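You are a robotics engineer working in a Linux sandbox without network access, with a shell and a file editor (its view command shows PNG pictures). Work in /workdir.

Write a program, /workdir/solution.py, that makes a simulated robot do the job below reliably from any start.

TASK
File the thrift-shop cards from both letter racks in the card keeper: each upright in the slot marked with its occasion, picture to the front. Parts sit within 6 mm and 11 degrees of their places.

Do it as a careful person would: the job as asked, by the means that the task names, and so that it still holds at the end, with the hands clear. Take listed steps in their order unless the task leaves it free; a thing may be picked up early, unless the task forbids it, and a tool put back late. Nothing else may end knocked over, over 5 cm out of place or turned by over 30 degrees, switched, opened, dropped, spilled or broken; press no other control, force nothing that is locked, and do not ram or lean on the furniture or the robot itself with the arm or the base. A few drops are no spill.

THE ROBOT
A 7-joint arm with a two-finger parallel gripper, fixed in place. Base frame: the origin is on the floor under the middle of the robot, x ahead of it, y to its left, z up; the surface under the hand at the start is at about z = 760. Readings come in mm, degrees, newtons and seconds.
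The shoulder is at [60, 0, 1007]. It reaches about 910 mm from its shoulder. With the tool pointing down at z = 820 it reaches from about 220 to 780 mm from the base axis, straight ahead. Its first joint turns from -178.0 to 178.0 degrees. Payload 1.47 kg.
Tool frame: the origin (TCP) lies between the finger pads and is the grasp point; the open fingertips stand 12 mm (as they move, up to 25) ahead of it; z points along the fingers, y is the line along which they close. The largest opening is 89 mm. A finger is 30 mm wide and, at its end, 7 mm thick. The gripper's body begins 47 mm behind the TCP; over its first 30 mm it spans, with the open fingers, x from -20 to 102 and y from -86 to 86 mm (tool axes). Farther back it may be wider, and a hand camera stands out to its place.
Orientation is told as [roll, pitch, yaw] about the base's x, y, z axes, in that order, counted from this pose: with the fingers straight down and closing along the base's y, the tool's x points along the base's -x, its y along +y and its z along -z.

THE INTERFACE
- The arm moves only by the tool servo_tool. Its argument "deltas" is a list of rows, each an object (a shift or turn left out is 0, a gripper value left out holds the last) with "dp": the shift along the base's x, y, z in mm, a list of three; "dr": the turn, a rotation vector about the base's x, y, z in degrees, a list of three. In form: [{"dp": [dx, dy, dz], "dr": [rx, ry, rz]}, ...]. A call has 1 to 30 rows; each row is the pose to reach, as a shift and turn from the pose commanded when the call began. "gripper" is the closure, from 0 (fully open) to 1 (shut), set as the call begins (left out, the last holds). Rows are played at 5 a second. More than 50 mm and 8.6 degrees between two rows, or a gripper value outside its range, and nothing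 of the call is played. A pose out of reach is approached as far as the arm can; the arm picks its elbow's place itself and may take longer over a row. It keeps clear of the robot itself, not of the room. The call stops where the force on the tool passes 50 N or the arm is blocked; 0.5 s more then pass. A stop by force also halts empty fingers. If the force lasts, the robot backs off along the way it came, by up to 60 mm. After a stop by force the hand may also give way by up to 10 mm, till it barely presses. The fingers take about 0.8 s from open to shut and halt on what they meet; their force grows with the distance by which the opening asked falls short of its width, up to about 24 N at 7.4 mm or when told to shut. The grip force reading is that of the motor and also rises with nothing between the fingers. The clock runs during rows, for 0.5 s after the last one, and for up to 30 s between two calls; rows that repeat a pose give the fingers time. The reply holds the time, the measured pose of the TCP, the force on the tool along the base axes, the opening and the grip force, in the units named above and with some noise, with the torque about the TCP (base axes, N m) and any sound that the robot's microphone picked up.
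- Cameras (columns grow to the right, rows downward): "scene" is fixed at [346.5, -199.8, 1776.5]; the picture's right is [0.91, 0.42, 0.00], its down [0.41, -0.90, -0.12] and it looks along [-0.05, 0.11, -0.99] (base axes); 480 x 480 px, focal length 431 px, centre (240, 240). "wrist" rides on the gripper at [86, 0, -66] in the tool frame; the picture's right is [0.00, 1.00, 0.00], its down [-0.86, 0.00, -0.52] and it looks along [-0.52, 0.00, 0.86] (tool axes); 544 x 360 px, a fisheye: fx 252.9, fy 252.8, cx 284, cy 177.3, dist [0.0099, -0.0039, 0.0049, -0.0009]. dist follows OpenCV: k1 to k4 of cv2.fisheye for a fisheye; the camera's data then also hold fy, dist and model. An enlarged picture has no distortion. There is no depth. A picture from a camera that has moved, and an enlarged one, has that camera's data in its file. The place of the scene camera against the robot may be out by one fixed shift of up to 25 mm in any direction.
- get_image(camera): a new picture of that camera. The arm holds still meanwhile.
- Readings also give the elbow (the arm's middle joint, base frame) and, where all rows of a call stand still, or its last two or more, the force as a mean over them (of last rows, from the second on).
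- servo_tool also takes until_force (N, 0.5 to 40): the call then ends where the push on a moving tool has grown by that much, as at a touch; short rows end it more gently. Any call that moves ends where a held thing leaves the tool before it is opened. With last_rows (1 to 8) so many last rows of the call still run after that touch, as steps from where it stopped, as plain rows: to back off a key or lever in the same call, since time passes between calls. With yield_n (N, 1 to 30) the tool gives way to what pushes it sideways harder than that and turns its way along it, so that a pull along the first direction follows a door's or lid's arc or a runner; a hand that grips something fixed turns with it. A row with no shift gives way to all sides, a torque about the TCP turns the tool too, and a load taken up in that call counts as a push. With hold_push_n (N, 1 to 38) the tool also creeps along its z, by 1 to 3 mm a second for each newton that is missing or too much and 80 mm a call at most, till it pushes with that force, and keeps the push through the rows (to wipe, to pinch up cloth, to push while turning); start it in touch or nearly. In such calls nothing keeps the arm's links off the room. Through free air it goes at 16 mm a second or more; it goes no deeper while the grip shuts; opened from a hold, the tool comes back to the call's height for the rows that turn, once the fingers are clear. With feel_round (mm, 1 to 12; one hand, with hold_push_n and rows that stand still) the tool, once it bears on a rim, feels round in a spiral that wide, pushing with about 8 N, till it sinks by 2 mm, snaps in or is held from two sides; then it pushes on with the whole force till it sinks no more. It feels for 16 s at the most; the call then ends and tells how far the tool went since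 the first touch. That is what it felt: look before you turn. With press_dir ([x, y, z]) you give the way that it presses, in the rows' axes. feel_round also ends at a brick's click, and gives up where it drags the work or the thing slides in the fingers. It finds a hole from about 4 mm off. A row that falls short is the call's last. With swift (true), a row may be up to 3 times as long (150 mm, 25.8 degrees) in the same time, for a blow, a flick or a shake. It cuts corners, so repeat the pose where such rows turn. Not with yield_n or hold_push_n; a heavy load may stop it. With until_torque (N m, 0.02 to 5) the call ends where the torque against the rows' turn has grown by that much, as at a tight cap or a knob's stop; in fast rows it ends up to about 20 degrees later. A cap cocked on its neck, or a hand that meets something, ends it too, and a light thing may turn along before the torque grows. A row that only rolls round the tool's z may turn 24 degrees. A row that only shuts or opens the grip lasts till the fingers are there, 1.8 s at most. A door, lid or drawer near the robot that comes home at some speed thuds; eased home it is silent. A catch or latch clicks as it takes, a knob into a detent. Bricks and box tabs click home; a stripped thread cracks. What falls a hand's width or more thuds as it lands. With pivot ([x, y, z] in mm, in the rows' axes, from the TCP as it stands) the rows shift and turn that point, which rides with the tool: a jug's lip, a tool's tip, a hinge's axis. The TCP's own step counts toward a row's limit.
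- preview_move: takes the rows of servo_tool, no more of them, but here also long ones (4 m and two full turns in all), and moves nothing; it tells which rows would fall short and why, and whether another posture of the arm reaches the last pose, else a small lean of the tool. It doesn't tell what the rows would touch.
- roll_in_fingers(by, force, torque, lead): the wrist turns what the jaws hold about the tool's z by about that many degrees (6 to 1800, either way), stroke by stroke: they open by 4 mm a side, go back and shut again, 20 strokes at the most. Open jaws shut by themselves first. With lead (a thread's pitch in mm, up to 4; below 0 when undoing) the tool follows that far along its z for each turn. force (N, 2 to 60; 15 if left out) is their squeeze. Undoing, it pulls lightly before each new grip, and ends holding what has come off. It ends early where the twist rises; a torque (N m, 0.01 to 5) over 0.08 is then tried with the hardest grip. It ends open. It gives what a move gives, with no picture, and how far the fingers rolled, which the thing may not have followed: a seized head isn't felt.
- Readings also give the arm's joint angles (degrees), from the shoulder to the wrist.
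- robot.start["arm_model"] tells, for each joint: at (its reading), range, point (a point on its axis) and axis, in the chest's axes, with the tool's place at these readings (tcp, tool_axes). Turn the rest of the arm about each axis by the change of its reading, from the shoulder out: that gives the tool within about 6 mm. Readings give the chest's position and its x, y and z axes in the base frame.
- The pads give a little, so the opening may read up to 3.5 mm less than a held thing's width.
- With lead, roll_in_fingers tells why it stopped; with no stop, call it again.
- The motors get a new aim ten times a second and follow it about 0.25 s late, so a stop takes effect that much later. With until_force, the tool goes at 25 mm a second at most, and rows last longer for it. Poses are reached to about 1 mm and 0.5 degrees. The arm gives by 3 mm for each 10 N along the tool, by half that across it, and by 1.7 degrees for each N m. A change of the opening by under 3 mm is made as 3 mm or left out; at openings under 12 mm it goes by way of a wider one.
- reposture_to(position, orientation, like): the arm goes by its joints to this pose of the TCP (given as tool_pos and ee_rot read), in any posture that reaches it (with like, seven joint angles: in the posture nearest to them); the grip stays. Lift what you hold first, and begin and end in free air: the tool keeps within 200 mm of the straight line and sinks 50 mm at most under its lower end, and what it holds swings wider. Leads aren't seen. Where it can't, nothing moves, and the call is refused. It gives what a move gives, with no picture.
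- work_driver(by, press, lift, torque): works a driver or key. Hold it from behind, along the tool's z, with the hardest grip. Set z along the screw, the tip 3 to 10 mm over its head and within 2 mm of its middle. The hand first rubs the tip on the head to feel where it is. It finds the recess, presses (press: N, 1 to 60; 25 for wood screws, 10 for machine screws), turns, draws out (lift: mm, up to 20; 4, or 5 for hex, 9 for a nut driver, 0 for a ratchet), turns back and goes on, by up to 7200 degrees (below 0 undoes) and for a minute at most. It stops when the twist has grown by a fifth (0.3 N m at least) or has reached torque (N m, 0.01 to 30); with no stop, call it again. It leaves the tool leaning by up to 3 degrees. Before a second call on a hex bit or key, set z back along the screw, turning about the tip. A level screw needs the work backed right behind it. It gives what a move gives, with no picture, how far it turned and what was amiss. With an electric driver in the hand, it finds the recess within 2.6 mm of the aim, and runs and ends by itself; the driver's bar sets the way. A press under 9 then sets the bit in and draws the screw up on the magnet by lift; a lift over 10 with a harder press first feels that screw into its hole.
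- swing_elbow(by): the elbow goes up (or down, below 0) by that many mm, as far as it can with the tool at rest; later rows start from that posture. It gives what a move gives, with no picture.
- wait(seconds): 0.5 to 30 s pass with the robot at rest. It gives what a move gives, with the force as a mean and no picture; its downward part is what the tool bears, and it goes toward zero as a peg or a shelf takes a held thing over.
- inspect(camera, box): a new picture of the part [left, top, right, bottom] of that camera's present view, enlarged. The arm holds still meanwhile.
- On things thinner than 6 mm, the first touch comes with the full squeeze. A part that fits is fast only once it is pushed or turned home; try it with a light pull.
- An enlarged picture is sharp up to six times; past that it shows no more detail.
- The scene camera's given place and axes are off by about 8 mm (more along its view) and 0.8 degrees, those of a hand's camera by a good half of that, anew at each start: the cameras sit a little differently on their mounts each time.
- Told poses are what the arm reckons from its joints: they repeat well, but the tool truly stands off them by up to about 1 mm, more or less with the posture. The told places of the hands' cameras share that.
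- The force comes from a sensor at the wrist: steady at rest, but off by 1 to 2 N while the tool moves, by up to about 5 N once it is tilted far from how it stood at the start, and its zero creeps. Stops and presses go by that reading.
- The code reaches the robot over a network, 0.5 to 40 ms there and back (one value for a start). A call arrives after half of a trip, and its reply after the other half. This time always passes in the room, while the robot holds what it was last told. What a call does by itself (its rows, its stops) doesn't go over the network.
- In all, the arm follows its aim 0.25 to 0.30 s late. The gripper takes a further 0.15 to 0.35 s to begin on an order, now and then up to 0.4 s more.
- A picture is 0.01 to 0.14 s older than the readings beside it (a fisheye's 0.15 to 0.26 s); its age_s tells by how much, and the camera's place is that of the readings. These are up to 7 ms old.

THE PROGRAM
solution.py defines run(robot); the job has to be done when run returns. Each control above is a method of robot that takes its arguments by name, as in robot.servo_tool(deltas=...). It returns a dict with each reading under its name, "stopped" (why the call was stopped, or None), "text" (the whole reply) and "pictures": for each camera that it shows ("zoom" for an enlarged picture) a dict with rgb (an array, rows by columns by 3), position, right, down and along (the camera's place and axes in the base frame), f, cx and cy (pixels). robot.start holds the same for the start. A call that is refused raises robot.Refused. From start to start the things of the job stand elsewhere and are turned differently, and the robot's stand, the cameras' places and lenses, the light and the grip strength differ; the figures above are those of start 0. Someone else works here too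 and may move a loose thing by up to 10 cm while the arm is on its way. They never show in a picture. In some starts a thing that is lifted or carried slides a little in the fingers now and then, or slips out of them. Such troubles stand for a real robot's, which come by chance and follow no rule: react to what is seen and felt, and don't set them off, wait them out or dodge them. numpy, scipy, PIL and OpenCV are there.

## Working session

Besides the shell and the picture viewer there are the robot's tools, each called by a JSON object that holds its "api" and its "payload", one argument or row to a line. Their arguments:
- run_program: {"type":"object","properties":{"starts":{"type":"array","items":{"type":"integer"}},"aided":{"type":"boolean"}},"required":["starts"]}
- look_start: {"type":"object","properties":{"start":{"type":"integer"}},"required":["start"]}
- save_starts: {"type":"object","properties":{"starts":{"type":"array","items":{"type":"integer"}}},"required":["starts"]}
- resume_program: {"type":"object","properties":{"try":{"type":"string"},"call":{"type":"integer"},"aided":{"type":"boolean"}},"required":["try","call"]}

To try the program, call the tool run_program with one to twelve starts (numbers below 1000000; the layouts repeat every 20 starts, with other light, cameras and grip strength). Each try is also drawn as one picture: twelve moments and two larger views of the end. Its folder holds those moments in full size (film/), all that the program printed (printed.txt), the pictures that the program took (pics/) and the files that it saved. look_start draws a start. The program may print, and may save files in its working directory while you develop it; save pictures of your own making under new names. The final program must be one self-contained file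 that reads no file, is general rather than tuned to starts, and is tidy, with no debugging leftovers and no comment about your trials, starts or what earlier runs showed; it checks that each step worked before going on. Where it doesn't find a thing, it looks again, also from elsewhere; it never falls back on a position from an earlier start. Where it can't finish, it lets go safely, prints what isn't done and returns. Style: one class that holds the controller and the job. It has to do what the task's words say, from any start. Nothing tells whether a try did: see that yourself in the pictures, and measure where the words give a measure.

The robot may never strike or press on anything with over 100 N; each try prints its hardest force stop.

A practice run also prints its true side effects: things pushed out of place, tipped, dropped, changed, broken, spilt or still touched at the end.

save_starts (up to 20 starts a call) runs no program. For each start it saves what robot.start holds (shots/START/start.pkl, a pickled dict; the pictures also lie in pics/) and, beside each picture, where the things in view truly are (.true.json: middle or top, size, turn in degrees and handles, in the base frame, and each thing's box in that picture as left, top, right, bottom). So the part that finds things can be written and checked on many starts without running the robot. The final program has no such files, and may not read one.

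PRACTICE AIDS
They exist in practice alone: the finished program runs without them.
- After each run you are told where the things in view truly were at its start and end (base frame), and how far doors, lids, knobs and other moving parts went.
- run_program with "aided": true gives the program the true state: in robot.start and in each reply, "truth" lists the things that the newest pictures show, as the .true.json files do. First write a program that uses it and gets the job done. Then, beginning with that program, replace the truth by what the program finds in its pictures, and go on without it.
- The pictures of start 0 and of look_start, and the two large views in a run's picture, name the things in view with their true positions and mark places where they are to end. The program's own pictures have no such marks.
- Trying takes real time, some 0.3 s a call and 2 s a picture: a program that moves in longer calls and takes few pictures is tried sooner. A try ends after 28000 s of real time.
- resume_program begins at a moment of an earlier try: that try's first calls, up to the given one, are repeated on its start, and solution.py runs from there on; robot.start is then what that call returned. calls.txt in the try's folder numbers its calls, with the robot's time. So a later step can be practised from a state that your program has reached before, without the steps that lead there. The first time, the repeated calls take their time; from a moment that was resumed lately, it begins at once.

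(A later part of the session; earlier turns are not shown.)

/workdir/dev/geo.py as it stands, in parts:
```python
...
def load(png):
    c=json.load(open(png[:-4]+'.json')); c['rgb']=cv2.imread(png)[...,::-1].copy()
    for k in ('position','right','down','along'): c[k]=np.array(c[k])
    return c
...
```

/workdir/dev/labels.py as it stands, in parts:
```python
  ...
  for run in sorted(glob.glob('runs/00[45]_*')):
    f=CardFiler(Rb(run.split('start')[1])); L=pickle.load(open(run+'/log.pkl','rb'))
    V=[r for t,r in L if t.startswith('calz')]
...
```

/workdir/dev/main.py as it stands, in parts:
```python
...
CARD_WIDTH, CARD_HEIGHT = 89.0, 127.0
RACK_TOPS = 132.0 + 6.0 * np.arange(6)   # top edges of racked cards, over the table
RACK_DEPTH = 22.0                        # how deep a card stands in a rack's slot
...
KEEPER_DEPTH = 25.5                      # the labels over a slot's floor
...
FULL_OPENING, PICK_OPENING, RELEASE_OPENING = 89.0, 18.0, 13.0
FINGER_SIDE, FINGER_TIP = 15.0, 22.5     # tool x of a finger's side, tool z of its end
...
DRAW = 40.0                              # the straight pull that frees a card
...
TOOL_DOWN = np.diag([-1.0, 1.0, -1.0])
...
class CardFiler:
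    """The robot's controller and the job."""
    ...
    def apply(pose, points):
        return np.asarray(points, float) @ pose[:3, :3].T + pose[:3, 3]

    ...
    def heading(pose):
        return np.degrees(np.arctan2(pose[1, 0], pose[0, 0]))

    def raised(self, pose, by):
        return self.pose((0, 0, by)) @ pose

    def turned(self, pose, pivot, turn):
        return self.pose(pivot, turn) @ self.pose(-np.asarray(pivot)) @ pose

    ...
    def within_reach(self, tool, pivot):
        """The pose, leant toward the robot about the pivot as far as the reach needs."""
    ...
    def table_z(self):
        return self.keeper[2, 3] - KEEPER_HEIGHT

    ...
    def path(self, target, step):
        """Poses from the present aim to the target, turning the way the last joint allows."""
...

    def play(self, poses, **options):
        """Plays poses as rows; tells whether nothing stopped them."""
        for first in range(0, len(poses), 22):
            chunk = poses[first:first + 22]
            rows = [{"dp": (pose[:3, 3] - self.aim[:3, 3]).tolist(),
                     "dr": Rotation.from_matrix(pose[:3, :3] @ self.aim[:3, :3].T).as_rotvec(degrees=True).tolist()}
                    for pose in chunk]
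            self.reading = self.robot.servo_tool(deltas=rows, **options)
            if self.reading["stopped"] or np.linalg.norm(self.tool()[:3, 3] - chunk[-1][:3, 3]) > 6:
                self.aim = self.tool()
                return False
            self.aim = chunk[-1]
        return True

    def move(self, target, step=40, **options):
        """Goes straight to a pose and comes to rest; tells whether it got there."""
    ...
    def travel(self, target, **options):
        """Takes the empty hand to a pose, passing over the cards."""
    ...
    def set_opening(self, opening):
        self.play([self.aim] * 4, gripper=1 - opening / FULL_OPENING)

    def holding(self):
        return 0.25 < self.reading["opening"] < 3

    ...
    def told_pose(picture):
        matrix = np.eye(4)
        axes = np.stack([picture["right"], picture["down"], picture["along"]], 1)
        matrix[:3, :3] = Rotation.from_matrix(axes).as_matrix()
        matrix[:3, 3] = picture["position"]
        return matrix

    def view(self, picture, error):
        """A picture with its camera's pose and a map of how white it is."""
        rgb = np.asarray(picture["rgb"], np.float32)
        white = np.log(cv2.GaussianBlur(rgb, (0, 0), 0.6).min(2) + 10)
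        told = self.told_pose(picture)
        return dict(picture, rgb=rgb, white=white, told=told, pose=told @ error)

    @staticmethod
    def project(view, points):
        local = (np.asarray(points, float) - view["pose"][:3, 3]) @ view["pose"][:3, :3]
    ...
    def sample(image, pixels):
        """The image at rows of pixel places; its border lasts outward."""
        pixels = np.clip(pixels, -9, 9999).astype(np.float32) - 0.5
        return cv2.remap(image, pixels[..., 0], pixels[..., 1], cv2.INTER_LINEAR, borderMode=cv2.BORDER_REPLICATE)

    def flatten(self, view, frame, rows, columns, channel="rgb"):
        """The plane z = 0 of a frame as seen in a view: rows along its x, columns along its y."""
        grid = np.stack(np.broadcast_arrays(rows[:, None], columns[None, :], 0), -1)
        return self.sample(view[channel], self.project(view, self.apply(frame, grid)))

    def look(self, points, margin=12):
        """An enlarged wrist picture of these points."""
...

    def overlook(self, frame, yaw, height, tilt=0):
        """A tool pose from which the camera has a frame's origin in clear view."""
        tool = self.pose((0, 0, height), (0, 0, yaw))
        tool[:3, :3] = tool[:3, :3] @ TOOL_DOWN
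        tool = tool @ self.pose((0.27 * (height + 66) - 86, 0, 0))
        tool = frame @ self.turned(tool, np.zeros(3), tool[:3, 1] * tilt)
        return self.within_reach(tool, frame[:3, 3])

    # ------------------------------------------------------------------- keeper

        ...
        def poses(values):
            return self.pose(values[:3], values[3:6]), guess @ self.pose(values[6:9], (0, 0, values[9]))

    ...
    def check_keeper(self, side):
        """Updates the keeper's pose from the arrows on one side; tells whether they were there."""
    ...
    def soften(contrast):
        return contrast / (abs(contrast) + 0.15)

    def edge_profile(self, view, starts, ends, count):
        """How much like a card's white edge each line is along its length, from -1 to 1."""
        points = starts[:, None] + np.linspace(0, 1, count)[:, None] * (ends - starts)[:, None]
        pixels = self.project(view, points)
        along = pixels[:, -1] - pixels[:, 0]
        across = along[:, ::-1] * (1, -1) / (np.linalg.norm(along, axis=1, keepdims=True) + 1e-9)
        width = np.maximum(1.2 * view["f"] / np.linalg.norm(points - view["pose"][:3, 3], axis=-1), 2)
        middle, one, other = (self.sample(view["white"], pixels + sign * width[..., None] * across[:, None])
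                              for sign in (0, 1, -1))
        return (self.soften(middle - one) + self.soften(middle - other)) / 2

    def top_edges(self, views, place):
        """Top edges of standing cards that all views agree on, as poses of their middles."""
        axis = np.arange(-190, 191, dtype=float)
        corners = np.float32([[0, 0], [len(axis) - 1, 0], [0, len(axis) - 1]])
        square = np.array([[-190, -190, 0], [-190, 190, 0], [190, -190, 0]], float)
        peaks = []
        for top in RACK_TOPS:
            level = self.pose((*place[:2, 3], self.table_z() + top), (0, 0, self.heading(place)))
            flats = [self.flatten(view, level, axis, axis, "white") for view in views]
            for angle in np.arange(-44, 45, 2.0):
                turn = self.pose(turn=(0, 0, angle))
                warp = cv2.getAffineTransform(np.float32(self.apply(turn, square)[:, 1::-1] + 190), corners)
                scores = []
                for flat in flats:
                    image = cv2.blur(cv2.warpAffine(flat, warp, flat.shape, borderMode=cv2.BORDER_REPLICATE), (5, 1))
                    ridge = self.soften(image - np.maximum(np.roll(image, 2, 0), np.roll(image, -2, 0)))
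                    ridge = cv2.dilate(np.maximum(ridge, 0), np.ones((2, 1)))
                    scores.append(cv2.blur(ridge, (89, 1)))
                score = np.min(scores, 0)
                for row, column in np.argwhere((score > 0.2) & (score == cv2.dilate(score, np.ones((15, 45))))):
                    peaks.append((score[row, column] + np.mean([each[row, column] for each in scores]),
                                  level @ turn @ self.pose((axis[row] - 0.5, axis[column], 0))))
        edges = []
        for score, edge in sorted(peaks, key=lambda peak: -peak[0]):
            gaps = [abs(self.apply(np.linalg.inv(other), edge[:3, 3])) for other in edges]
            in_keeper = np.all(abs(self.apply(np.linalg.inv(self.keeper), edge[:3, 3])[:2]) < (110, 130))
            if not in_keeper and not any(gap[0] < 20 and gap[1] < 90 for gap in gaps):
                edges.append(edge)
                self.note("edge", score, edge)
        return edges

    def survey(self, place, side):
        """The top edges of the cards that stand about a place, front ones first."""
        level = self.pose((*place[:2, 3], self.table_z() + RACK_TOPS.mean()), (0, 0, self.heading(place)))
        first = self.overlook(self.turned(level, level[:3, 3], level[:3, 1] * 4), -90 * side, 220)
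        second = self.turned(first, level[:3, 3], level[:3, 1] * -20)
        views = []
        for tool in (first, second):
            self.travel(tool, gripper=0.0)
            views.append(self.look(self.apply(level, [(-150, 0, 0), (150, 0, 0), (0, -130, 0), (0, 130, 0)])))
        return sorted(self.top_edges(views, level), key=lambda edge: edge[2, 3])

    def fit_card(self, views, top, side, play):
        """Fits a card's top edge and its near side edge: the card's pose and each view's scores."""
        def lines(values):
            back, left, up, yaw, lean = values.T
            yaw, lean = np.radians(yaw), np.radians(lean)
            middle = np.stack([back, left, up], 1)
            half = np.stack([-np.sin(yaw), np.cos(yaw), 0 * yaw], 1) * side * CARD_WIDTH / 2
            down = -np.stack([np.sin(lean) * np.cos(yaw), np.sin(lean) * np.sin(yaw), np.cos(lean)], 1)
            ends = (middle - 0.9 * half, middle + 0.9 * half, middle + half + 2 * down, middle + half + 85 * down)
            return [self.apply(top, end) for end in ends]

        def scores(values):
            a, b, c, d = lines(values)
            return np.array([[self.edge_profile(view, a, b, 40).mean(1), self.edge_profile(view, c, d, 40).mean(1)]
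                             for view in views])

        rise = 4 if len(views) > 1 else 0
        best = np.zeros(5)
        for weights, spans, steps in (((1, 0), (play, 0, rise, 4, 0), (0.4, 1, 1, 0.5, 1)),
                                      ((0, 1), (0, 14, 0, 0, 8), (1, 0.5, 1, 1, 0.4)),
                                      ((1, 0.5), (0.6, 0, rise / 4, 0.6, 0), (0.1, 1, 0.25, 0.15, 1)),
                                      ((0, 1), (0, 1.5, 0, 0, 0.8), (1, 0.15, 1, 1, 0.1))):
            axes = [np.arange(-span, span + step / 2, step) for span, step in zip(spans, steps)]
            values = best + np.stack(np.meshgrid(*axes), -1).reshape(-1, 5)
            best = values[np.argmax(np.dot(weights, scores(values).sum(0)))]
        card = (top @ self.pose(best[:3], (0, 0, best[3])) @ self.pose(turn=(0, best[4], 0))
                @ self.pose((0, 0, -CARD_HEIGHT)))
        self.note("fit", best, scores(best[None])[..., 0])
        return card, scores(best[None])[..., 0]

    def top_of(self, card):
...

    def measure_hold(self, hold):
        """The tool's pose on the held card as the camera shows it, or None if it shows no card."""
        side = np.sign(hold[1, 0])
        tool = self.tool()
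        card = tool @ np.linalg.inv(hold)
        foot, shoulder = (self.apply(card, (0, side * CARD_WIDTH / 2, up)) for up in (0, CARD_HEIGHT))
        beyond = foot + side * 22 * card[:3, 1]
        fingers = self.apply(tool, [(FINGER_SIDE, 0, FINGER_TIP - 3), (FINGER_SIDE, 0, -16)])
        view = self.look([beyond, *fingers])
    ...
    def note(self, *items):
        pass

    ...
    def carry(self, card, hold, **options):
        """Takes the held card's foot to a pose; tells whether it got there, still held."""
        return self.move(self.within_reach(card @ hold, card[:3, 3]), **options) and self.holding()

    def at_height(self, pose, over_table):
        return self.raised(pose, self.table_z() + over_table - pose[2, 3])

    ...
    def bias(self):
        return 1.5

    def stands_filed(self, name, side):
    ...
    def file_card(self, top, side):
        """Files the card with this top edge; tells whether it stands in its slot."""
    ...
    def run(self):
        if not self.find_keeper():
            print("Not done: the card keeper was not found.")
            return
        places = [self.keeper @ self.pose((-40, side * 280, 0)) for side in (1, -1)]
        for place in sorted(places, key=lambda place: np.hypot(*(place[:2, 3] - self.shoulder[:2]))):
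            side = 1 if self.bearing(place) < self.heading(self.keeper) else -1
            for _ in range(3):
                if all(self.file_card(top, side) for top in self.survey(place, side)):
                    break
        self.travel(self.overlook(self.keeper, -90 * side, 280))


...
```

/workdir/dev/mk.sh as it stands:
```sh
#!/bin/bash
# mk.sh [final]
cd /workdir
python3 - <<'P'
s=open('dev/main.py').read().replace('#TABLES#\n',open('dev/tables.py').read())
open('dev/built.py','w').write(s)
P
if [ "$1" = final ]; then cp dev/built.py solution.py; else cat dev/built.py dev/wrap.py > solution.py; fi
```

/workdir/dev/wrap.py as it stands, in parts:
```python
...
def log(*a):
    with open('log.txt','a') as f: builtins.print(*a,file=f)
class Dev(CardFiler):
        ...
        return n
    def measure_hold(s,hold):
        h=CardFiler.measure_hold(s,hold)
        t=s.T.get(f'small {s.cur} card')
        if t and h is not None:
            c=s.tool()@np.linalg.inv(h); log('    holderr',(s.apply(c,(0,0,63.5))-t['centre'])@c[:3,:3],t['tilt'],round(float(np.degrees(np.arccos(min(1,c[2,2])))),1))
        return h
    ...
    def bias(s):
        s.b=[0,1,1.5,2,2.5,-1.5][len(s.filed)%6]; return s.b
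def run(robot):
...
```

View /workdir/pics/m1.png

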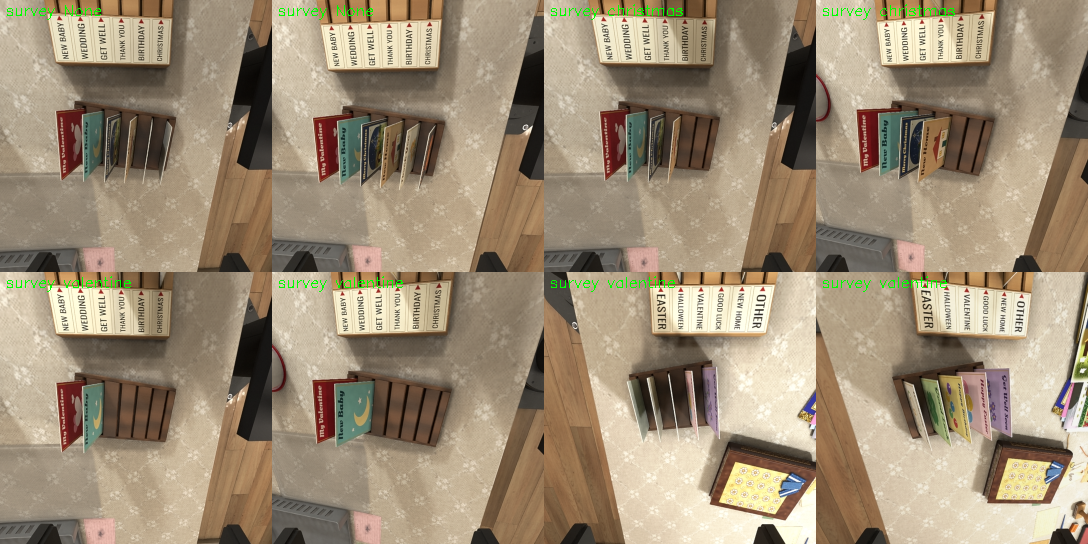

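View /workdir/pics/m.png

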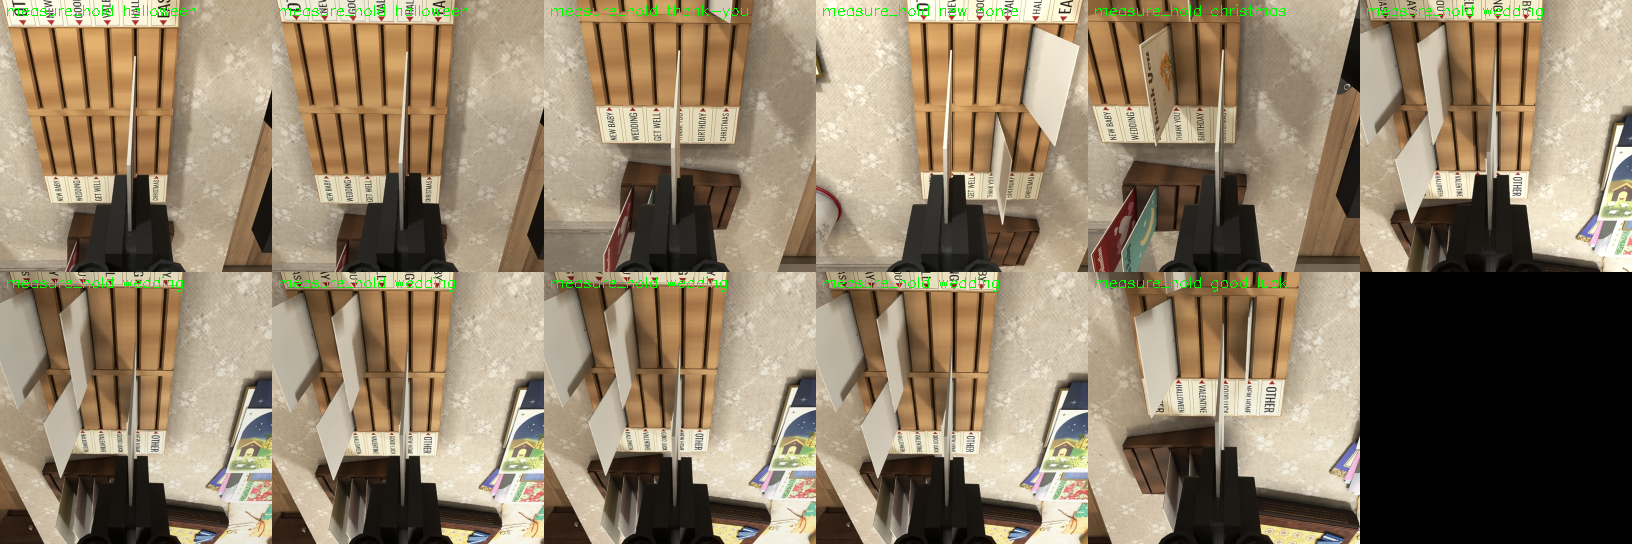

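```bash
cd /workdir; grep -m1 blocked runs/007_start0/moves.txt | cut -c150-; grep -m1 'as much' runs/007_start0/moves.txt | cut -c190-
python3 - <<'P'
import re
s=open('dev/main.py').read()
def sub(a,b,cnt=1):
    global s
    assert s.count(a)>=1,a
    s=s.replace(a,b)
def method(name,new):
    global s
    m=re.search(r'    def '+name+r'\(.*?(?=\n    def |\n    @static|\n    # ---|\n\ndef run)',s,re.S); assert m,name
    s=s[:m.start()]+new.strip('\n')+'\n'+s[m.end():]
method('play','''
    def play(self, poses, **options):
        """Plays poses as rows; tells whether nothing stopped them."""
        for first in range(0, len(poses), 22):
            chunk = poses[first:first + 22]
            rows = [{"dp": (pose[:3, 3] - self.aim[:3, 3]).tolist(),
                     "dr": Rotation.from_matrix(pose[:3, :3] @ self.aim[:3, :3].T).as_rotvec(degrees=True).tolist()}
                    for pose in chunk]
            self.reading = self.robot.servo_tool(deltas=rows, **options)
            self.aim = chunk[-1]
            if self.reading["stopped"] or self.distance(self.aim) > 8:
                self.aim = self.tool()
                return False
        return True
''')
method('move','''
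    def distance(self, pose):
        """How far the tool is from a pose, at the TCP or at a held card's foot."""
        points = [(0, 0, 0), (CARD_WIDTH / 2, 0, CARD_HEIGHT)]
        return np.linalg.norm(self.apply(pose, points) - self.apply(self.tool(), points), axis=1).max()

    def move(self, target, step=40, **options):
        """Goes straight to a pose and comes to rest; tells whether it got there."""
        for _ in range(3):
            if self.play(self.path(target, step) + [target] * 2, **options):
                if self.distance(target) < 1.5:
                    return True
                self.aim = self.tool()
            elif "force" in (self.reading["stopped"] or "") or "left the tool" in (self.reading["stopped"] or ""):
                return False
            step = min(step, 15)
        return self.distance(target) < 4
''')
method('view','''
    def view(self, picture, error):
        """A picture with its camera's pose and with maps of how white and how unlike wood it is."""
        rgb = np.asarray(picture["rgb"], np.float32)
        level = np.log(cv2.GaussianBlur(rgb, (0, 0), 0.6) + 10)
        told = self.told_pose(picture)
        return dict(picture, rgb=rgb, white=level.min(2), cool=level[..., 2] - level[..., 0],
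                    told=told, pose=told @ error)
''')
method('overlook','''
    def overlook(self, frame, yaw, height, tilt=0):
        """A tool pose from which the camera, above a frame's origin, has that in clear view."""
        tool = self.pose((0, 0, height), (0, 0, yaw))
        tool[:3, :3] = tool[:3, :3] @ TOOL_DOWN
        tool = tool @ self.pose((0.27 * (height + 66) - 86, 0, 0))
        tool = frame @ self.turned(tool, np.zeros(3), tool[:3, 1] * tilt)
        return self.within_reach(tool, self.apply(tool, (0, 0, FINGER_TIP)))
''')
sub('def edge_profile(self, view, starts, ends, count):','def edge_profile(self, view, starts, ends, count, channel="white"):')
sub('self.sample(view["white"], pixels + sign','self.sample(view[channel], pixels + sign')
method('top_edges','''
    def top_edges(self, views, place):
        """Top edges of standing cards that all views agree on, as poses of their middles."""
        axis = np.arange(-220, 221, dtype=float)
        corners = np.float32([[0, 0], [len(axis) - 1, 0], [0, len(axis) - 1]])
        square = np.array([[-220, -220, 0], [-220, 220, 0], [220, -220, 0]], float)
        peaks = []
        for top in RACK_TOPS:
            level = self.pose((*place[:2, 3], self.table_z() + top), (0, 0, self.heading(place)))
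            flats = [self.flatten(view, level, axis, axis, "white") for view in views]
            for angle in np.arange(-44, 45, 2.0):
                turn = self.pose(turn=(0, 0, angle))
                warp = cv2.getAffineTransform(np.float32(self.apply(turn, square)[:, 1::-1] + 220), corners)
                scores = []
                for flat in flats:
                    image = cv2.blur(cv2.warpAffine(flat, warp, flat.shape, borderMode=cv2.BORDER_REPLICATE), (5, 1))
                    ridge = self.soften(image - np.maximum(np.roll(image, 2, 0), np.roll(image, -2, 0)))
                    ridge = cv2.dilate(np.maximum(ridge, 0), np.ones((2, 1)))
                    scores.append(cv2.blur(ridge, (89, 1)))
                score = np.min(scores, 0)
                for row, column in np.argwhere((score > 0.15) & (score == cv2.dilate(score, np.ones((15, 45))))):
                    peaks.append((score[row, column] + np.mean([each[row, column] for each in scores]),
                                  level @ turn @ self.pose((axis[row] - 0.5, axis[column], 0))))
        edges = []
        for score, edge in sorted(peaks, key=lambda peak: -peak[0]):
            gaps = [abs(self.apply(np.linalg.inv(other), edge[:3, 3])) for other in edges]
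            in_keeper = np.all(abs(self.apply(np.linalg.inv(self.keeper), edge[:3, 3])[:2]) < (110, 130))
            if not in_keeper and not any(gap[0] < 20 and gap[1] < 90 for gap in gaps):
                edges.append(edge)
                self.note("edge", score, edge)
        return edges
''')
method('survey','''
    def survey(self, place, side):
        """The top edges of the cards that stand about a place, front ones first."""
        level = self.pose((*place[:2, 3], self.table_z() + RACK_TOPS.mean()), (0, 0, self.heading(place)))
        views = []
        for shift in (70, -10, -90):
            self.travel(self.overlook(level @ self.pose((shift, 0, 0)), -90 * side, 170), gripper=0.0)
            views.append(self.look(self.apply(level, [(-150, 0, 0), (150, 0, 0), (0, -130, 0), (0, 130, 0)])))
        return sorted(self.top_edges(views, level), key=lambda edge: edge[2, 3])
''')
method('fit_card','''
    def fit_card(self, views, top, side, play):
        """Fits a card's top edge and its near side edge: the card's pose and each view's scores."""
        def lines(values):
            back, left, yaw, lean = values.T
            yaw, lean = np.radians(yaw), np.radians(lean)
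            middle = np.stack([back, left, 0 * back], 1)
            half = np.stack([-np.sin(yaw), np.cos(yaw), 0 * yaw], 1) * side * CARD_WIDTH / 2
            down = -np.stack([np.sin(lean) * np.cos(yaw), np.sin(lean) * np.sin(yaw), np.cos(lean)], 1)
            ends = (middle - 0.9 * half, middle + 0.9 * half, middle + half + 2 * down, middle + half + 85 * down)
            return [self.apply(top, end) for end in ends]

        def scores(values):
            a, b, c, d = lines(values)
            return np.array([[self.edge_profile(view, a, b, 40).mean(1), self.edge_profile(view, c, d, 40).mean(1)]
                             for view in views])

        best = np.zeros(4)
        for weights, spans, steps in (((1, 0), (play, 0, 4, 0), (0.4, 1, 0.5, 1)),
                                      ((0, 1), (0, 20, 0, 8), (1, 0.5, 1, 0.4)),
                                      ((1, 0.5), (0.6, 0, 0.6, 0), (0.1, 1, 0.15, 1)),
                                      ((0, 1), (0, 1.5, 0, 0.8), (1, 0.15, 1, 0.1))):
            axes = [np.arange(-span, span + step / 2, step) for span, step in zip(spans, steps)]
            values = best + np.stack(np.meshgrid(*axes), -1).reshape(-1, 4)
            best = values[np.argmax(np.dot(weights, scores(values).sum(0)))]
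        card = (top @ self.pose((*best[:2], 0), (0, 0, best[2])) @ self.pose(turn=(0, best[3], 0))
                @ self.pose((0, 0, -CARD_HEIGHT)))
        self.note("fit", best, scores(best[None])[..., 0])
        return card, scores(best[None])[..., 0]
''')
method('measure_hold','''
    def find_pinch(self):
        """Where the held card's white top edge passes between the black fingers, or None."""
        tool = self.tool()
        low, high = self.apply(tool, [(FINGER_SIDE, 0, FINGER_TIP - 3), (FINGER_SIDE, 0, -16)])
        shifts = np.arange(-1.5, 1.6, 0.1)[:, None] * tool[:3, 1]
        profile = self.edge_profile(self.look([low, high], margin=30), low + shifts, high + shifts, 140)
        length = np.cumsum(profile[np.argmax(profile.sum(1))] - 0.3)
        self.note("pinch", length.max())
        return low + (high - low) * (np.argmax(length) + 0.5) / 139 if length.max() > 2 else None

    def find_foot(self, card, side):
        """Where the held card's side edge ends against the keeper's wood, or None."""
        start, beyond = (self.apply(card, (0, side * (CARD_WIDTH / 2 + along), 0)) for along in (22, -22))
        view = self.look([start, beyond], margin=15)
        offset, slope = (grid.reshape(-1, 1) * card[:3, 0]
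                         for grid in np.meshgrid(np.arange(-2.5, 2.6, 0.15), np.arange(-0.6, 0.7, 0.15)))
        starts, ends = start + offset - slope, beyond + offset + slope
        run = np.cumsum(self.edge_profile(view, starts, ends, 177, "cool") - 0.3, axis=1)
        line, end = np.unravel_index(np.argmax(run), run.shape)
        self.note("foot", run.max(), end, run[line, -1])
        if run.max() < 3 or end > 165:
            return None
        return starts[line] + (ends[line] - starts[line]) * (end + 0.5) / 176, view

    def measure_hold(self, grip, side):
        """The tool's pose on the held card as the camera shows it, or None."""
        tool = self.tool()
        pinch, foot = self.find_pinch(), self.find_foot(tool @ np.linalg.inv(grip), side)
        if pinch is None or foot is None:
            return None
        tip, view = foot

        def moved(values):
            slide, twist, skew = values
            return self.pose((0, 0, slide)) @ self.turned(grip, grip[:3, 3], (twist, skew, 0))

        def misfit(values):
            card = tool @ np.linalg.inv(moved(values))
            corner = self.apply(card, (0, side * CARD_WIDTH / 2, 0))
            return [*(self.project(view, corner) - self.project(view, tip)),
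                    self.apply(np.linalg.inv(card), pinch)[2] - CARD_HEIGHT]

        fit = least_squares(misfit, np.zeros(3))
        self.note("hold", fit.x)
        return moved(fit.x)
''')
method('insert','''
    def insert(self, name, grip, side):
        """Lowers the held card into its slot and lets go; tells whether it went home."""
        high = RACK_TOPS[-1] + 22
        if not self.carry(self.at_height(self.aim @ np.linalg.inv(grip), high), grip):
            return False
        hold = grip
        for nudge in (0, 0, 2, -2, 4, -4):
            if not self.carry(self.at_height(self.keeper @ self.pose((0, side * 35, 0)), high), grip):
                return False
            self.check_keeper(side)
            self.note("keeper", self.keeper)
            seen = self.measure_hold(grip, side)
            hold = hold if seen is None else seen
            slot = self.slot(name) @ self.pose((0, nudge, 0))
            if not self.carry(self.raised(slot, CARD_HEIGHT + 22), hold):
                return False
            if (self.carry(self.raised(slot, 80), hold, step=5, until_force=3)
                    and self.carry(self.raised(slot, KEEPER_DEPTH + 10), hold, step=5, until_force=3)
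                    and self.move(self.raised(slot, 6) @ hold, 2, until_force=2.5)):
                self.move(self.raised(slot, -4) @ hold, 1, until_force=2)
            if not self.holding():
                return False
            depth = (np.linalg.inv(slot) @ self.tool() @ np.linalg.inv(hold))[2, 3]
            self.note("depth", depth)
            if depth < 12:
                self.release(self.raised(slot, depth), hold)
                return True
            self.move(self.raised(self.aim, 15))
            self.carry(self.at_height(slot, high), hold)
        return False
''')
method('release','''
    def release(self, home, hold):
        """Rests the card against its slot's back wall, where it stays nearly upright, and lets go."""
        push, tilt = self.bias()
        rest = home @ self.pose((push, 0, RACK_DEPTH), (0, tilt, 0)) @ self.pose((0, 0, -RACK_DEPTH)) @ hold
        self.play([self.raised(self.aim, 1.5)] * 2 + [self.raised(rest, 1.5)] * 2 + [self.raised(rest, 0.3)] * 2)
        self.set_opening(RELEASE_OPENING)
        self.move(self.raised(self.aim, DRAW), 8)
''')
sub("        return 1.5\n","        return 1.5, 1\n")
sub('''                if all(self.file_card(top, side) for top in self.survey(place, side)):''','''                if all([self.file_card(top, side) for top in self.survey(place, side)]):''')
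open('dev/main.py','w').write(s)
w=open('dev/wrap.py').read()
w=w.replace("def measure_hold(s,hold):\n        h=CardFiler.measure_hold(s,hold)","def measure_hold(s,hold,side):\n        h=CardFiler.measure_hold(s,hold,side)")
w=w.replace("(s.apply(c,(0,0,63.5))-t['centre'])@c[:3,:3],t['tilt']","(s.apply(c,(0,0,63.5))-t['centre'])@c[:3,:3],t['tilt']")
w=w.replace("s.b=[0,1,1.5,2,2.5,-1.5][len(s.filed)%6]","s.b=[(1,1),(1.5,1),(2,1),(1,2),(2,2),(2.5,0)][len(s.filed)%6]")
open('dev/wrap.py','w').write(w)
P
bash dev/mk.sh; python3 -c "import ast;ast.parse(open('solution.py').read())"
```

```text
33.3, 116.4, 15.3, 82.3, 98.0] 395 stopped in row 4: the arm was blocked (arm near the robot's body); the commanded pose is now the measured one
ed in row 7: the force on the tool changed by as much as was asked; the commanded pose now lies on the row's line, as far along as the tool got
```

{"api": "run_program", "payload": {
  "starts": [0,2,14],
  "aided": true
}}

```text
start 0: the program ran to its end; ended at 532 s after 338 calls; force stops 0; side effects: none; picture: runs/008_start0/film.png
truly, at the start (base frame, mm): small halloween card middle [396.0, 145.0, 829.0], turned -98.0 degrees; small thank-you card middle [426.0, 141.0, 835.0], turned -98.0 degrees; small new home card middle [456.0, 137.0, 841.0], turned -98.0 degrees; small christmas card middle [485.0, 132.0, 847.0], turned -98.0 degrees; small new baby card middle [515.0, 128.0, 853.0], turned -98.0 degrees; small valentine card middle [545.0, 124.0, 859.0], turned -98.0 degrees; small wedding card middle [367.0, -406.0, 829.0], turned -81.0 degrees; small good luck card middle [397.0, -401.0, 835.0], turned -81.0 degrees; small birthday card middle [427.0, -397.0, 841.0], turned -81.0 degrees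; small easter card middle [456.0, -392.0, 847.0], turned -81.0 degrees; small get-well card middle [486.0, -388.0, 853.0], turned -81.0 degrees; short letter rack middle [421.0, -397.0, 786.0], turned -81.0 degrees; card keeper middle [480.0, -140.0, 776.0], turned -90.0 degrees
truly, at the end (base frame, mm): small halloween card middle [439.0, -192.0, 831.0], turned -90.0 degrees; small thank-you card middle [469.0, -87.0, 831.0], turned -90.0 degrees; small new home card middle [527.0, -192.0, 831.0], turned -90.0 degrees; small christmas card middle [408.0, -88.0, 831.0], turned -90.0 degrees; small new baby card middle [559.0, -87.0, 831.0], turned -90.0 degrees; small valentine card middle [466.0, -195.0, 831.0], turned -90.0 degrees; small wedding card middle [529.0, -87.0, 831.0], turned -90.0 degrees; small good luck card middle [497.0, -193.0, 831.0], turned -90.0 degrees; small birthday card middle [439.0, -89.0, 831.0], turned -90.0 degrees; small easter card middle [409.0, -191.0, 831.0], turned -90.0 degrees; small get-well card middle [498.0, -85.0, 831.0], turned -90.0 degrees; card keeper middle [480.0, -140.0, 776.0], turned -90.0 degrees; long letter rack middle [464.0, 135.0, 789.0], turned -98.0 degrees; short letter rack middle [420.0, -398.0, 786.0], turned -81.0 degrees; white coffee mug middle [772.0, 45.0, 820.0], turned -83.0 degrees; front leaf of the bethlehem card middle [762.0, -289.0, 772.0], turned to -0.0 degrees (shut 0.0, open 180.0)
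truly, parts that move: front leaf of the gold-bordered star card turns from 0 (shut) to 180 (open) degrees: -0 at the start, -0 to -0 on the way, -0 at the end; front leaf of the bethlehem card turns from 0 (shut) to 180 (open) degrees: -0 at the start, -0 to -0 on the way, -0 at the end; front leaf of the navy silent night card turns from 0 (shut) to 180 (open) degrees: -0 at the start, -0 to -0 on the way, -0 at the end; journal cover turns from 0 (shut) to 192 (open) degrees: -0 at the start, -0 to -0 on the way, -0 at the end; front leaf of the blue best-wishes card turns from 0 (shut) to 180 (open) degrees: -0 at the start, -0 to -0 on the way, -0 at the end; front leaf of the birthday card turns from 0 (shut) to 180 (open) degrees: -0 at the start, -0 to -0 on the way, -0 at the end

start 2: the program ran to its end; ended at 993 s after 690 calls; force stops 0; side effects: none; picture: runs/008_start2/film.png
truly, at the start (base frame, mm): small halloween card middle [201.0, 593.0, 829.0], turned -56.0 degrees; small thank-you card middle [226.0, 610.0, 835.0], turned -56.0 degrees; small new home card middle [251.0, 627.0, 841.0], turned -56.0 degrees; small christmas card middle [276.0, 644.0, 847.0], turned -56.0 degrees; small new baby card middle [301.0, 660.0, 853.0], turned -56.0 degrees; small valentine card middle [326.0, 677.0, 859.0], turned -56.0 degrees; small wedding card middle [548.0, 179.0, 829.0], turned -35.0 degrees; small good luck card middle [565.0, 204.0, 835.0], turned -35.0 degrees; small birthday card middle [583.0, 228.0, 841.0], turned -35.0 degrees; small easter card middle [600.0, 253.0, 847.0], turned -35.0 degrees; small get-well card middle [617.0, 277.0, 853.0], turned -35.0 degrees; long letter rack middle [259.0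, 632.0, 789.0], turned -56.0 degrees
truly, at the end (base frame, mm): small halloween card middle [425.0, 393.0, 844.0], turned -48.0 degrees; small thank-you card middle [390.0, 477.0, 831.0], turned -45.0 degrees; small new home card middle [251.0, 627.0, 841.0], turned -56.0 degrees; small christmas card middle [456.0, 542.0, 831.0], turned -45.0 degrees; small new baby card middle [455.0, 527.0, 851.0], turned -46.0 degrees; small valentine card middle [460.0, 389.0, 849.0], turned -62.0 degrees; small wedding card middle [470.0, 458.0, 832.0], turned 58.0 degrees; small good luck card middle [482.0, 423.0, 831.0], turned -45.0 degrees; small birthday card middle [423.0, 401.0, 832.0], turned 125.0 degrees; small easter card middle [487.0, 316.0, 792.0], turned -98.0 degrees; small get-well card middle [620.0, 277.0, 853.0], turned -35.0 degrees; card keeper middle [438.0, 453.0, 776.0], turned -45.0 degrees; long letter rack middle [259.0, 632.0, 789.0], turned -56.0 degrees; short letter rack middle [582.0, 223.0, 786.0], turned -35.0 degrees; front leaf of the bethlehem card middle [743.0, 547.0, 772.0], turned to -0.0 degrees (shut 0.0, open 180.0); bethlehem card middle [743.0, 547.0, 771.0], turned 46.0 degrees
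truly, parts that move: front leaf of the bethlehem card turns from 0 (shut) to 180 (open) degrees: -0 at the start, -0 to -0 on the way, -0 at the end; front leaf of the gold-bordered star card turns from 0 (shut) to 180 (open) degrees: -0 at the start, -0 to -0 on the way, -0 at the end; journal cover turns from 0 (shut) to 192 (open) degrees: -0 at the start, -0 to -0 on the way, -0 at the end; front leaf of the blue best-wishes card turns from 0 (shut) to 180 (open) degrees: -0 at the start, -0 to -0 on the way, -0 at the end; third journal page turns from 0 (shut) to 178 (open) degrees: -0 at the start, -0 to -0 on the way, -0 at the end; front leaf of the navy silent night card turns from 0 (shut) to 180 (open) degrees: -0 at the start, -0 to -0 on the way, -0 at the end; front leaf of the birthday card turns from 0 (shut) to 180 (open) degrees: -0 at the start, -0 to -0 on the way, -0 at the end

start 14: the program ran to its end; ended at 631 s after 399 calls; force stops 0; side effects: none; picture: runs/008_start14/film.png
truly, at the start (base frame, mm): small halloween card middle [380.0, 139.0, 829.0], turned -96.0 degrees; small thank-you card middle [410.0, 136.0, 835.0], turned -96.0 degrees; small new home card middle [440.0, 133.0, 841.0], turned -96.0 degrees; small christmas card middle [470.0, 130.0, 847.0], turned -96.0 degrees; small new baby card middle [499.0, 127.0, 853.0], turned -96.0 degrees; small valentine card middle [529.0, 124.0, 859.0], turned -96.0 degrees; small wedding card middle [415.0, -400.0, 829.0], turned -93.0 degrees; small good luck card middle [445.0, -402.0, 835.0], turned -93.0 degrees; small birthday card middle [475.0, -403.0, 841.0], turned -93.0 degrees; small easter card middle [505.0, -405.0, 847.0], turned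 -93.0 degrees; small get-well card middle [535.0, -406.0, 853.0], turned -93.0 degrees; long letter rack middle [449.0, 132.0, 789.0], turned -96.0 degrees; card keeper middle [480.0, -140.0, 776.0], turned -90.0 degrees
truly, at the end (base frame, mm): small halloween card middle [437.0, -191.0, 831.0], turned -90.0 degrees; small thank-you card middle [468.0, -88.0, 831.0], turned -90.0 degrees; small new home card middle [528.0, -191.0, 831.0], turned -90.0 degrees; small christmas card middle [408.0, -87.0, 831.0], turned -90.0 degrees; small new baby card middle [559.0, -88.0, 831.0], turned -90.0 degrees; small valentine card middle [467.0, -195.0, 831.0], turned -90.0 degrees; small wedding card middle [527.0, -88.0, 831.0], turned -90.0 degrees; small good luck card middle [497.0, -191.0, 831.0], turned -90.0 degrees; small birthday card middle [437.0, -89.0, 831.0], turned -90.0 degrees; small easter card middle [408.0, -192.0, 831.0], turned -90.0 degrees; small get-well card middle [498.0, -85.0, 831.0], turned -90.0 degrees; card keeper middle [480.0, -140.0, 776.0], turned -90.0 degrees; long letter rack middle [449.0, 132.0, 789.0], turned -96.0 degrees; short letter rack middle [468.0, -403.0, 786.0], turned -93.0 degrees; white coffee mug middle [772.0, 45.0, 820.0], turned -83.0 degrees; front leaf of the bethlehem card middle [762.0, -289.0, 772.0], turned to -0.0 degrees (shut 0.0, open 180.0)
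truly, parts that move: front leaf of the bethlehem card turns from 0 (shut) to 180 (open) degrees: -0 at the start, -0 to -0 on the way, -0 at the end; front leaf of the gold-bordered star card turns from 0 (shut) to 180 (open) degrees: -0 at the start, -0 to -0 on the way, -0 at the end; front leaf of the navy silent night card turns from 0 (shut) to 180 (open) degrees: -0 at the start, -0 to -0 on the way, -0 at the end; journal cover turns from 0 (shut) to 192 (open) degrees: -0 at the start, -0 to -0 on the way, -0 at the end; front leaf of the blue best-wishes card turns from 0 (shut) to 180 (open) degrees: -0 at the start, -0 to -0 on the way, -0 at the end
```

```bash
cd /workdir; grep -v -E '^    (keeper|pinch|card|fit)' runs/008_start0/log.txt | cut -c1-110 | head -90; echo; grep -E 'FILED|STOP|calib|^card' runs/008_start14/log.txt | cut -c1-130
```

```text
calib True [12, 12, 12, 12, 12, 12] [2.84 1.03 3.48] [-0.17  0.4  -0.34] [480.0, -140.0, 776.0]
    edge [1.54] [492.31 129.99 909.79  -8.04]
    edge [1.45] [462.89 136.17 903.79  -8.04]
    edge [1.41] [522.02 125.8  915.79  -8.04]
    edge [1.19] [432.05 139.52 897.79  -8.04]
    edge [1.15] [402.49 144.7  891.79  -8.04]
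    edge [0.76] [552.99 123.44 921.79  -8.04]
card halloween None err [ 0.29  0.16 -0.24] -0.4
    foot [14.15] [176] [14.15]
    depth [-0.69]
  FILED halloween True [3.  0.5] 3 [768.0, 895.0] bias (1, 1)
card thank-you None err [ 0.15 -0.58 -0.29] -0.4
    foot [11.63] [176] [11.63]
    depth [0.11]
  FILED thank-you True [4.  0.5] 3 [768.0, 895.0] bias (1.5, 1)
card new home None err [ 0.79 -1.45 -0.33] -0.5
    foot [12.13] [176] [12.13]
    depth [-0.69]
  FILED new home True [2.  0.5] 1 [768.0, 895.0] bias (2, 1)
card christmas None err [ 0.72 -0.07 -0.29] -0.4
    foot [11.79] [176] [11.79]
    depth [-0.39]
  FILED christmas True [ 2.  -0.5] 2 [768.0, 895.0] bias (1, 2)
card new baby None err [ 0.84 -0.51 -0.26] -0.4
    foot [5.13] [174] [5.11]
    depth [-0.19]
  FILED new baby True [3.  0.5] 3 [768.0, 895.0] bias (2, 2)
card valentine None err [-1.03  1.41 -0.36] -0.5
    foot [16.47] [176] [16.47]
    depth [-0.09]
  FILED valentine True [ 0.  -2.5] 0 [768.0, 895.0] bias (2.5, 0)
    edge [1.21] [ 402.17 -397.45  897.79    7.96]
    edge [1.18] [ 461.87 -391.12  909.79    7.96]
    edge [1.04] [ 430.22 -381.41  903.79    7.96]
    edge [0.84] [ 371.88 -404.71  891.79    7.96]
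    edge [0.81] [ 492.99 -389.8   915.79    7.96]
    edge [0.41] [ 628.39 -532.64  903.79  -34.04]
card wedding None err [-2.77 -0.18 -0.39] -0.4
    foot [6.19] [176] [6.19]
    depth [-1.09]
  FILED wedding True [4.  0.5] 4 [768.0, 895.0] bias (1, 1)
card good luck None err [-1.55 -0.15 -0.36] -0.2
    foot [3.44] [176] [3.44]
    depth [-0.49]
  FILED good luck True [ 2.  -0.5] 1 [768.0, 895.0] bias (1.5, 1)
card birthday None err [-1.95  0.73 -0.37] -0.0
    foot [0.97] [176] [0.97]
    depth [0.31]
  FILED birthday True [ 3.  -1.5] 3 [768.0, 895.0] bias (2, 1)
card easter None err [-2.27 -0.37 -0.41] -0.3
    foot [10.71] [176] [10.71]
    depth [-0.59]
  FILED easter True [4.  1.5] 4 [768.0, 895.0] bias (1, 2)
card get-well None err [-0.8  -1.98 -0.35] -0.2
    foot [8.05] [176] [8.05]
    depth [-0.79]
  FILED get-well True [3.  2.5] 2 [768.0, 895.0] bias (2, 2)
    edge [0.41] [ 503.12 -286.18  891.79    5.96]
    edge [0.4] [ 617.89 -548.07  903.79  -36.04]
    edge [0.32] [ 435.18 -287.6   891.79    1.96]
card good luck None err [ -6.35 -87.82  -3.03] 1.4
card valentine None err [-19.36 -84.21  -1.53] -0.8
    edge [0.4] [ 618.87 -546.73  903.79  -34.04]
    edge [0.38] [ 502.13 -286.29  891.79    5.96]
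    edge [0.32] [ 437.39 -272.94  909.79    5.96]
card good luck None err [ -6.67 -87.36  -3.06] 1.4
card halloween None err [-16.99 -82.98  15.26] 10.1
done 11

calib True [12, 12, 12, 12, 12, 12] [-0.22 -0.11 -2.62] [ 0.29 -0.44  0.1 ] [480.0, -140.0, 776.0]
card halloween None err [ 1.61  0.3  -0.83] 0.1
  FILED halloween True [2.  1.5] 1 [768.0, 895.0] bias (1, 1)
card thank-you None err [ 1.56  0.15 -0.84] -0.0
  FILED thank-you True [ 3.  -0.5] 2 [768.0, 895.0] bias (1.5, 1)
card new home None err [ 1.03  0.27 -0.91] 0.1
  STOP 137.3 [526.1, -191.4, 911.4] {'until_force': 2.5} stopped in row 9: the force on the tool changed by as much as was asked; 
  STOP 151.8 [526.6, -192.6, 911.4] {'until_force': 2.5} stopped in row 9: the force on the tool changed by as much as was asked; 
  FILED new home True [3.  1.5] 2 [768.0, 895.0] bias (2, 1)
card christmas None err [ 0.64  0.1  -0.9 ] 0.1
  FILED christmas True [3.  0.5] 2 [768.0, 895.0] bias (1, 2)
card new baby None err [ 2.12  1.03 -0.8 ] 0.1
  FILED new baby True [ 3.  -0.5] 3 [768.0, 895.0] bias (2, 2)
card valentine None err [ 1.77  3.06 -0.82] 0.1
  FILED valentine True [ 2.  -2.5] 1 [768.0, 895.0] bias (2.5, 0)
card wedding None err [ 1.36 -1.56 -0.85] 0.3
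  FILED wedding True [ 2.  -0.5] 1 [768.0, 895.0] bias (1, 1)
card good luck None err [ 0.36  0.39 -0.78] 0.5
  STOP 376.2 [495.5, -193.1, 911.7] {'until_force': 2.5} stopped in row 9: the force on the tool changed by as much as was asked; 
  STOP 391.1 [495.1, -192.2, 912.5] {'until_force': 2.5} stopped in row 8: the force on the tool changed by as much as was asked; 
  STOP 406.9 [495.6, -190.0, 913.9] {'until_force': 2.5} stopped in row 8: the force on the tool changed by as much as was asked; 
  FILED good luck True [2.  1.5] 1 [768.0, 895.0] bias (1.5, 1)
card birthday None err [ 3.64  0.   -0.9 ] 0.3
  FILED birthday True [ 2.  -1.5] 2 [768.0, 895.0] bias (2, 1)
card easter None err [-0.8   0.27 -0.79] 0.1
  FILED easter True [3.  0.5] 2 [768.0, 895.0] bias (1, 2)
card get-well None err [ 1.44 -3.45 -0.82] 0.1
  STOP 543.0 [495.9, -87.2, 912.5] {'until_force': 2.5} stopped in row 8: the force on the tool changed by as much as was asked; t
  STOP 557.2 [495.6, -87.3, 912.5] {'until_force': 2.5} stopped in row 9: the force on the tool changed by as much as was asked; t
  STOP 572.5 [495.9, -85.9, 912.2] {'until_force': 2.5} stopped in row 9: the force on the tool changed by as much as was asked; t
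  FILED get-well True [3.  2.5] 3 [768.0, 895.0] bias (2, 2)
card halloween None err [ -2.53 -86.21   2.67] 0.9
```

```bash
cd /workdir; cut -c1-150 runs/008_start2/log.txt | head -75
```

```text
calib True [12, 12, 12, 12, 12, 12] [ 3.63  3.05 -0.3 ] [ 0.24  0.11 -0.09] [438.0, 453.0, 776.0]
    keeper [438.9  452.45 796.02  45.18]
    edge [1.25] [600.81 260.02 912.52  55.18]
    edge [1.13] [584.5  234.83 906.52  55.18]
    edge [1.05] [554.24 219.33 900.52  55.18]
    edge [0.76] [552.45 185.25 900.52  55.18]
    edge [0.71] [619.83 282.12 924.52  55.18]
    edge [0.43] [813.03 314.09 894.52  15.18]
    fit [-7.5  -8.65  3.2  -6.3 ] [0.11 0.11]
    fit [  1.1  -19.5   -0.65   5.9 ] [0.8 0.6]
card good luck None err [ 0.79 -1.82  2.45] -0.5
    fit [-0.2   0.35  0.35  6.6 ] [0.8  0.58 0.67 0.76]
    card [562.07 197.2  774.36  54.88]
    keeper [439.25 452.44 796.02  45.15]
    pinch [53.11]
    foot [0.89] [166] [0.06]
    depth [0.08]
    fit [  3.8  -17.45   0.65   0.1 ] [0.52 0.83]
  FILED good luck True [1.97 0.17] 1 [768.0, 895.0] bias (1, 1)
    fit [-2.2  -0.35 -0.35  7.7 ] [0.8 0.5]
card wedding None err [-4.16 -0.4   8.11] -0.2
    fit [ 2.  -0.5  0.   7. ] [-0.2   0.47  0.57  0.43]
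    fit [ 1.   -3.   -0.35  8.1 ] [0.81 0.51]
card birthday None err [-1.84 -0.29  2.42] -0.2
    fit [-0.1  -3.85 -0.15  6.1 ] [0.81 0.4  0.67 0.78]
    card [582.82 220.62 780.24  54.68]
    keeper [438.6  452.22 796.02  45.13]
    pinch [53.52]
    foot [4.25] [143] [-3.95]
    hold [-4.38  6.62 -0.08]
    holderr [  0.48 -12.23   5.18] 1 6.4
  STOP 107.9 [369.7, 457.7, 911.3] {'until_force': 2.5} stopped in row 8: the force on the tool changed by as much as was asked; the commanded pos
    depth [23.16]
    keeper [438.9  452.44 796.02  45.11]
    pinch [54.31]
    foot [4.85] [142] [-2.65]
    hold [-4.35  6.5  -0.01]
    holderr [  0.2  -12.15   5.35] 0 6.6
  STOP 122.4 [369.5, 457.5, 911.5] {'until_force': 2.5} stopped in row 8: the force on the tool changed by as much as was asked; the commanded pos
    depth [23.33]
    keeper [438.61 452.7  796.02  45.24]
    pinch [53.93]
    foot [5.42] [143] [-2.39]
    hold [-4.38  6.62  0.06]
    holderr [ -0.19 -11.22   5.41] 1 6.3
  STOP 136.9 [368.7, 459.0, 911.5] {'until_force': 2.5} stopped in row 9: the force on the tool changed by as much as was asked; the commanded pos
    depth [23.36]
    keeper [438.67 452.56 796.02  45.18]
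    pinch [53.68]
    foot [4.15] [140] [-3.92]
    hold [-4.54  6.23  0.  ]
    holderr [  0.37 -11.13   5.89] 0 6.1
  STOP 151.3 [371.0, 456.3, 911.3] {'until_force': 2.5} stopped in row 8: the force on the tool changed by as much as was asked; the commanded pos
    depth [23.32]
    keeper [438.48 452.47 796.02  45.15]
    pinch [53.52]
    foot [4.72] [139] [-2.68]
    hold [-4.51  6.11  0.08]
    holderr [  0.37 -11.26   5.34] 0 6.1
  STOP 165.8 [366.7, 461.0, 912.1] {'until_force': 2.5} stopped in row 8: the force on the tool changed by as much as was asked; the commanded pos
    depth [24.09]
    keeper [438.55 452.56 796.02  45.16]
    pinch [54.02]
    foot [5.41] [143] [-2.7]
    hold [-4.38  6.62 -0.01]
    holderr [  0.1  -11.85   5.94] 1 6.3
  STOP 180.3 [372.5, 454.1, 911.1] {'until_force': 2.5} stopped in row 8: the force on the tool changed by as much as was asked; the commanded pos
    depth [22.96]
    fit [ 1.5 -5.  -0.5  6.7] [0.83 0.44]
card easter None err [ 0.05 -1.59  2.48] -0.3
    fit [-0.1 -3.5  0.   6. ] [0.83 0.39 0.67 0.55]
    card [600.89 245.46 786.22  54.68]
    keeper [438.93 452.15 796.02  45.11]
    pinch [54.18]
    foot [2.3] [141] [-4.48]
```

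```bash
cd /workdir; cat > dev/sf.py <<'P'
import sys,pickle,cv2,numpy as np,re
sys.path.insert(0,'dev')
# sf.py regex cols scale max run...
rx,cols,sc,mx=sys.argv[1],int(sys.argv[2]),float(sys.argv[3]),int(sys.argv[4])
ims=[]
for run in sys.argv[5:]:
    k=0
    for t,r in pickle.load(open(run+'/log.pkl','rb')):
        if re.search(rx,t) and k<mx:
            k+=1
            for c in r['pictures'].values():
                i=cv2.resize(c['rgb'][...,::-1],None,fx=sc,fy=sc,interpolation=cv2.INTER_AREA).copy(); cv2.putText(i,run.split('start')[-1]+' '+t,(5,15),0,0.45,(0,255,0),1); ims.append(i)
W=max(i.shape[1] for i in ims);rows=[]
for k in range(0,len(ims),cols):
    g=ims[k:k+cols]; H=max(i.shape[0] for i in g)
    r=np.zeros((H,W*cols,3),np.uint8)
    for j,i in enumerate(g): r[:i.shape[0],j*W:j*W+i.shape[1]]=i
    rows.append(r)
cv2.imwrite('pics/m.png',np.vstack(rows))
P
python3 dev/sf.py find_foot 4 0.6 4 runs/008_start0 runs/008_start2 runs/008_start14
```

```text
(no output)
```

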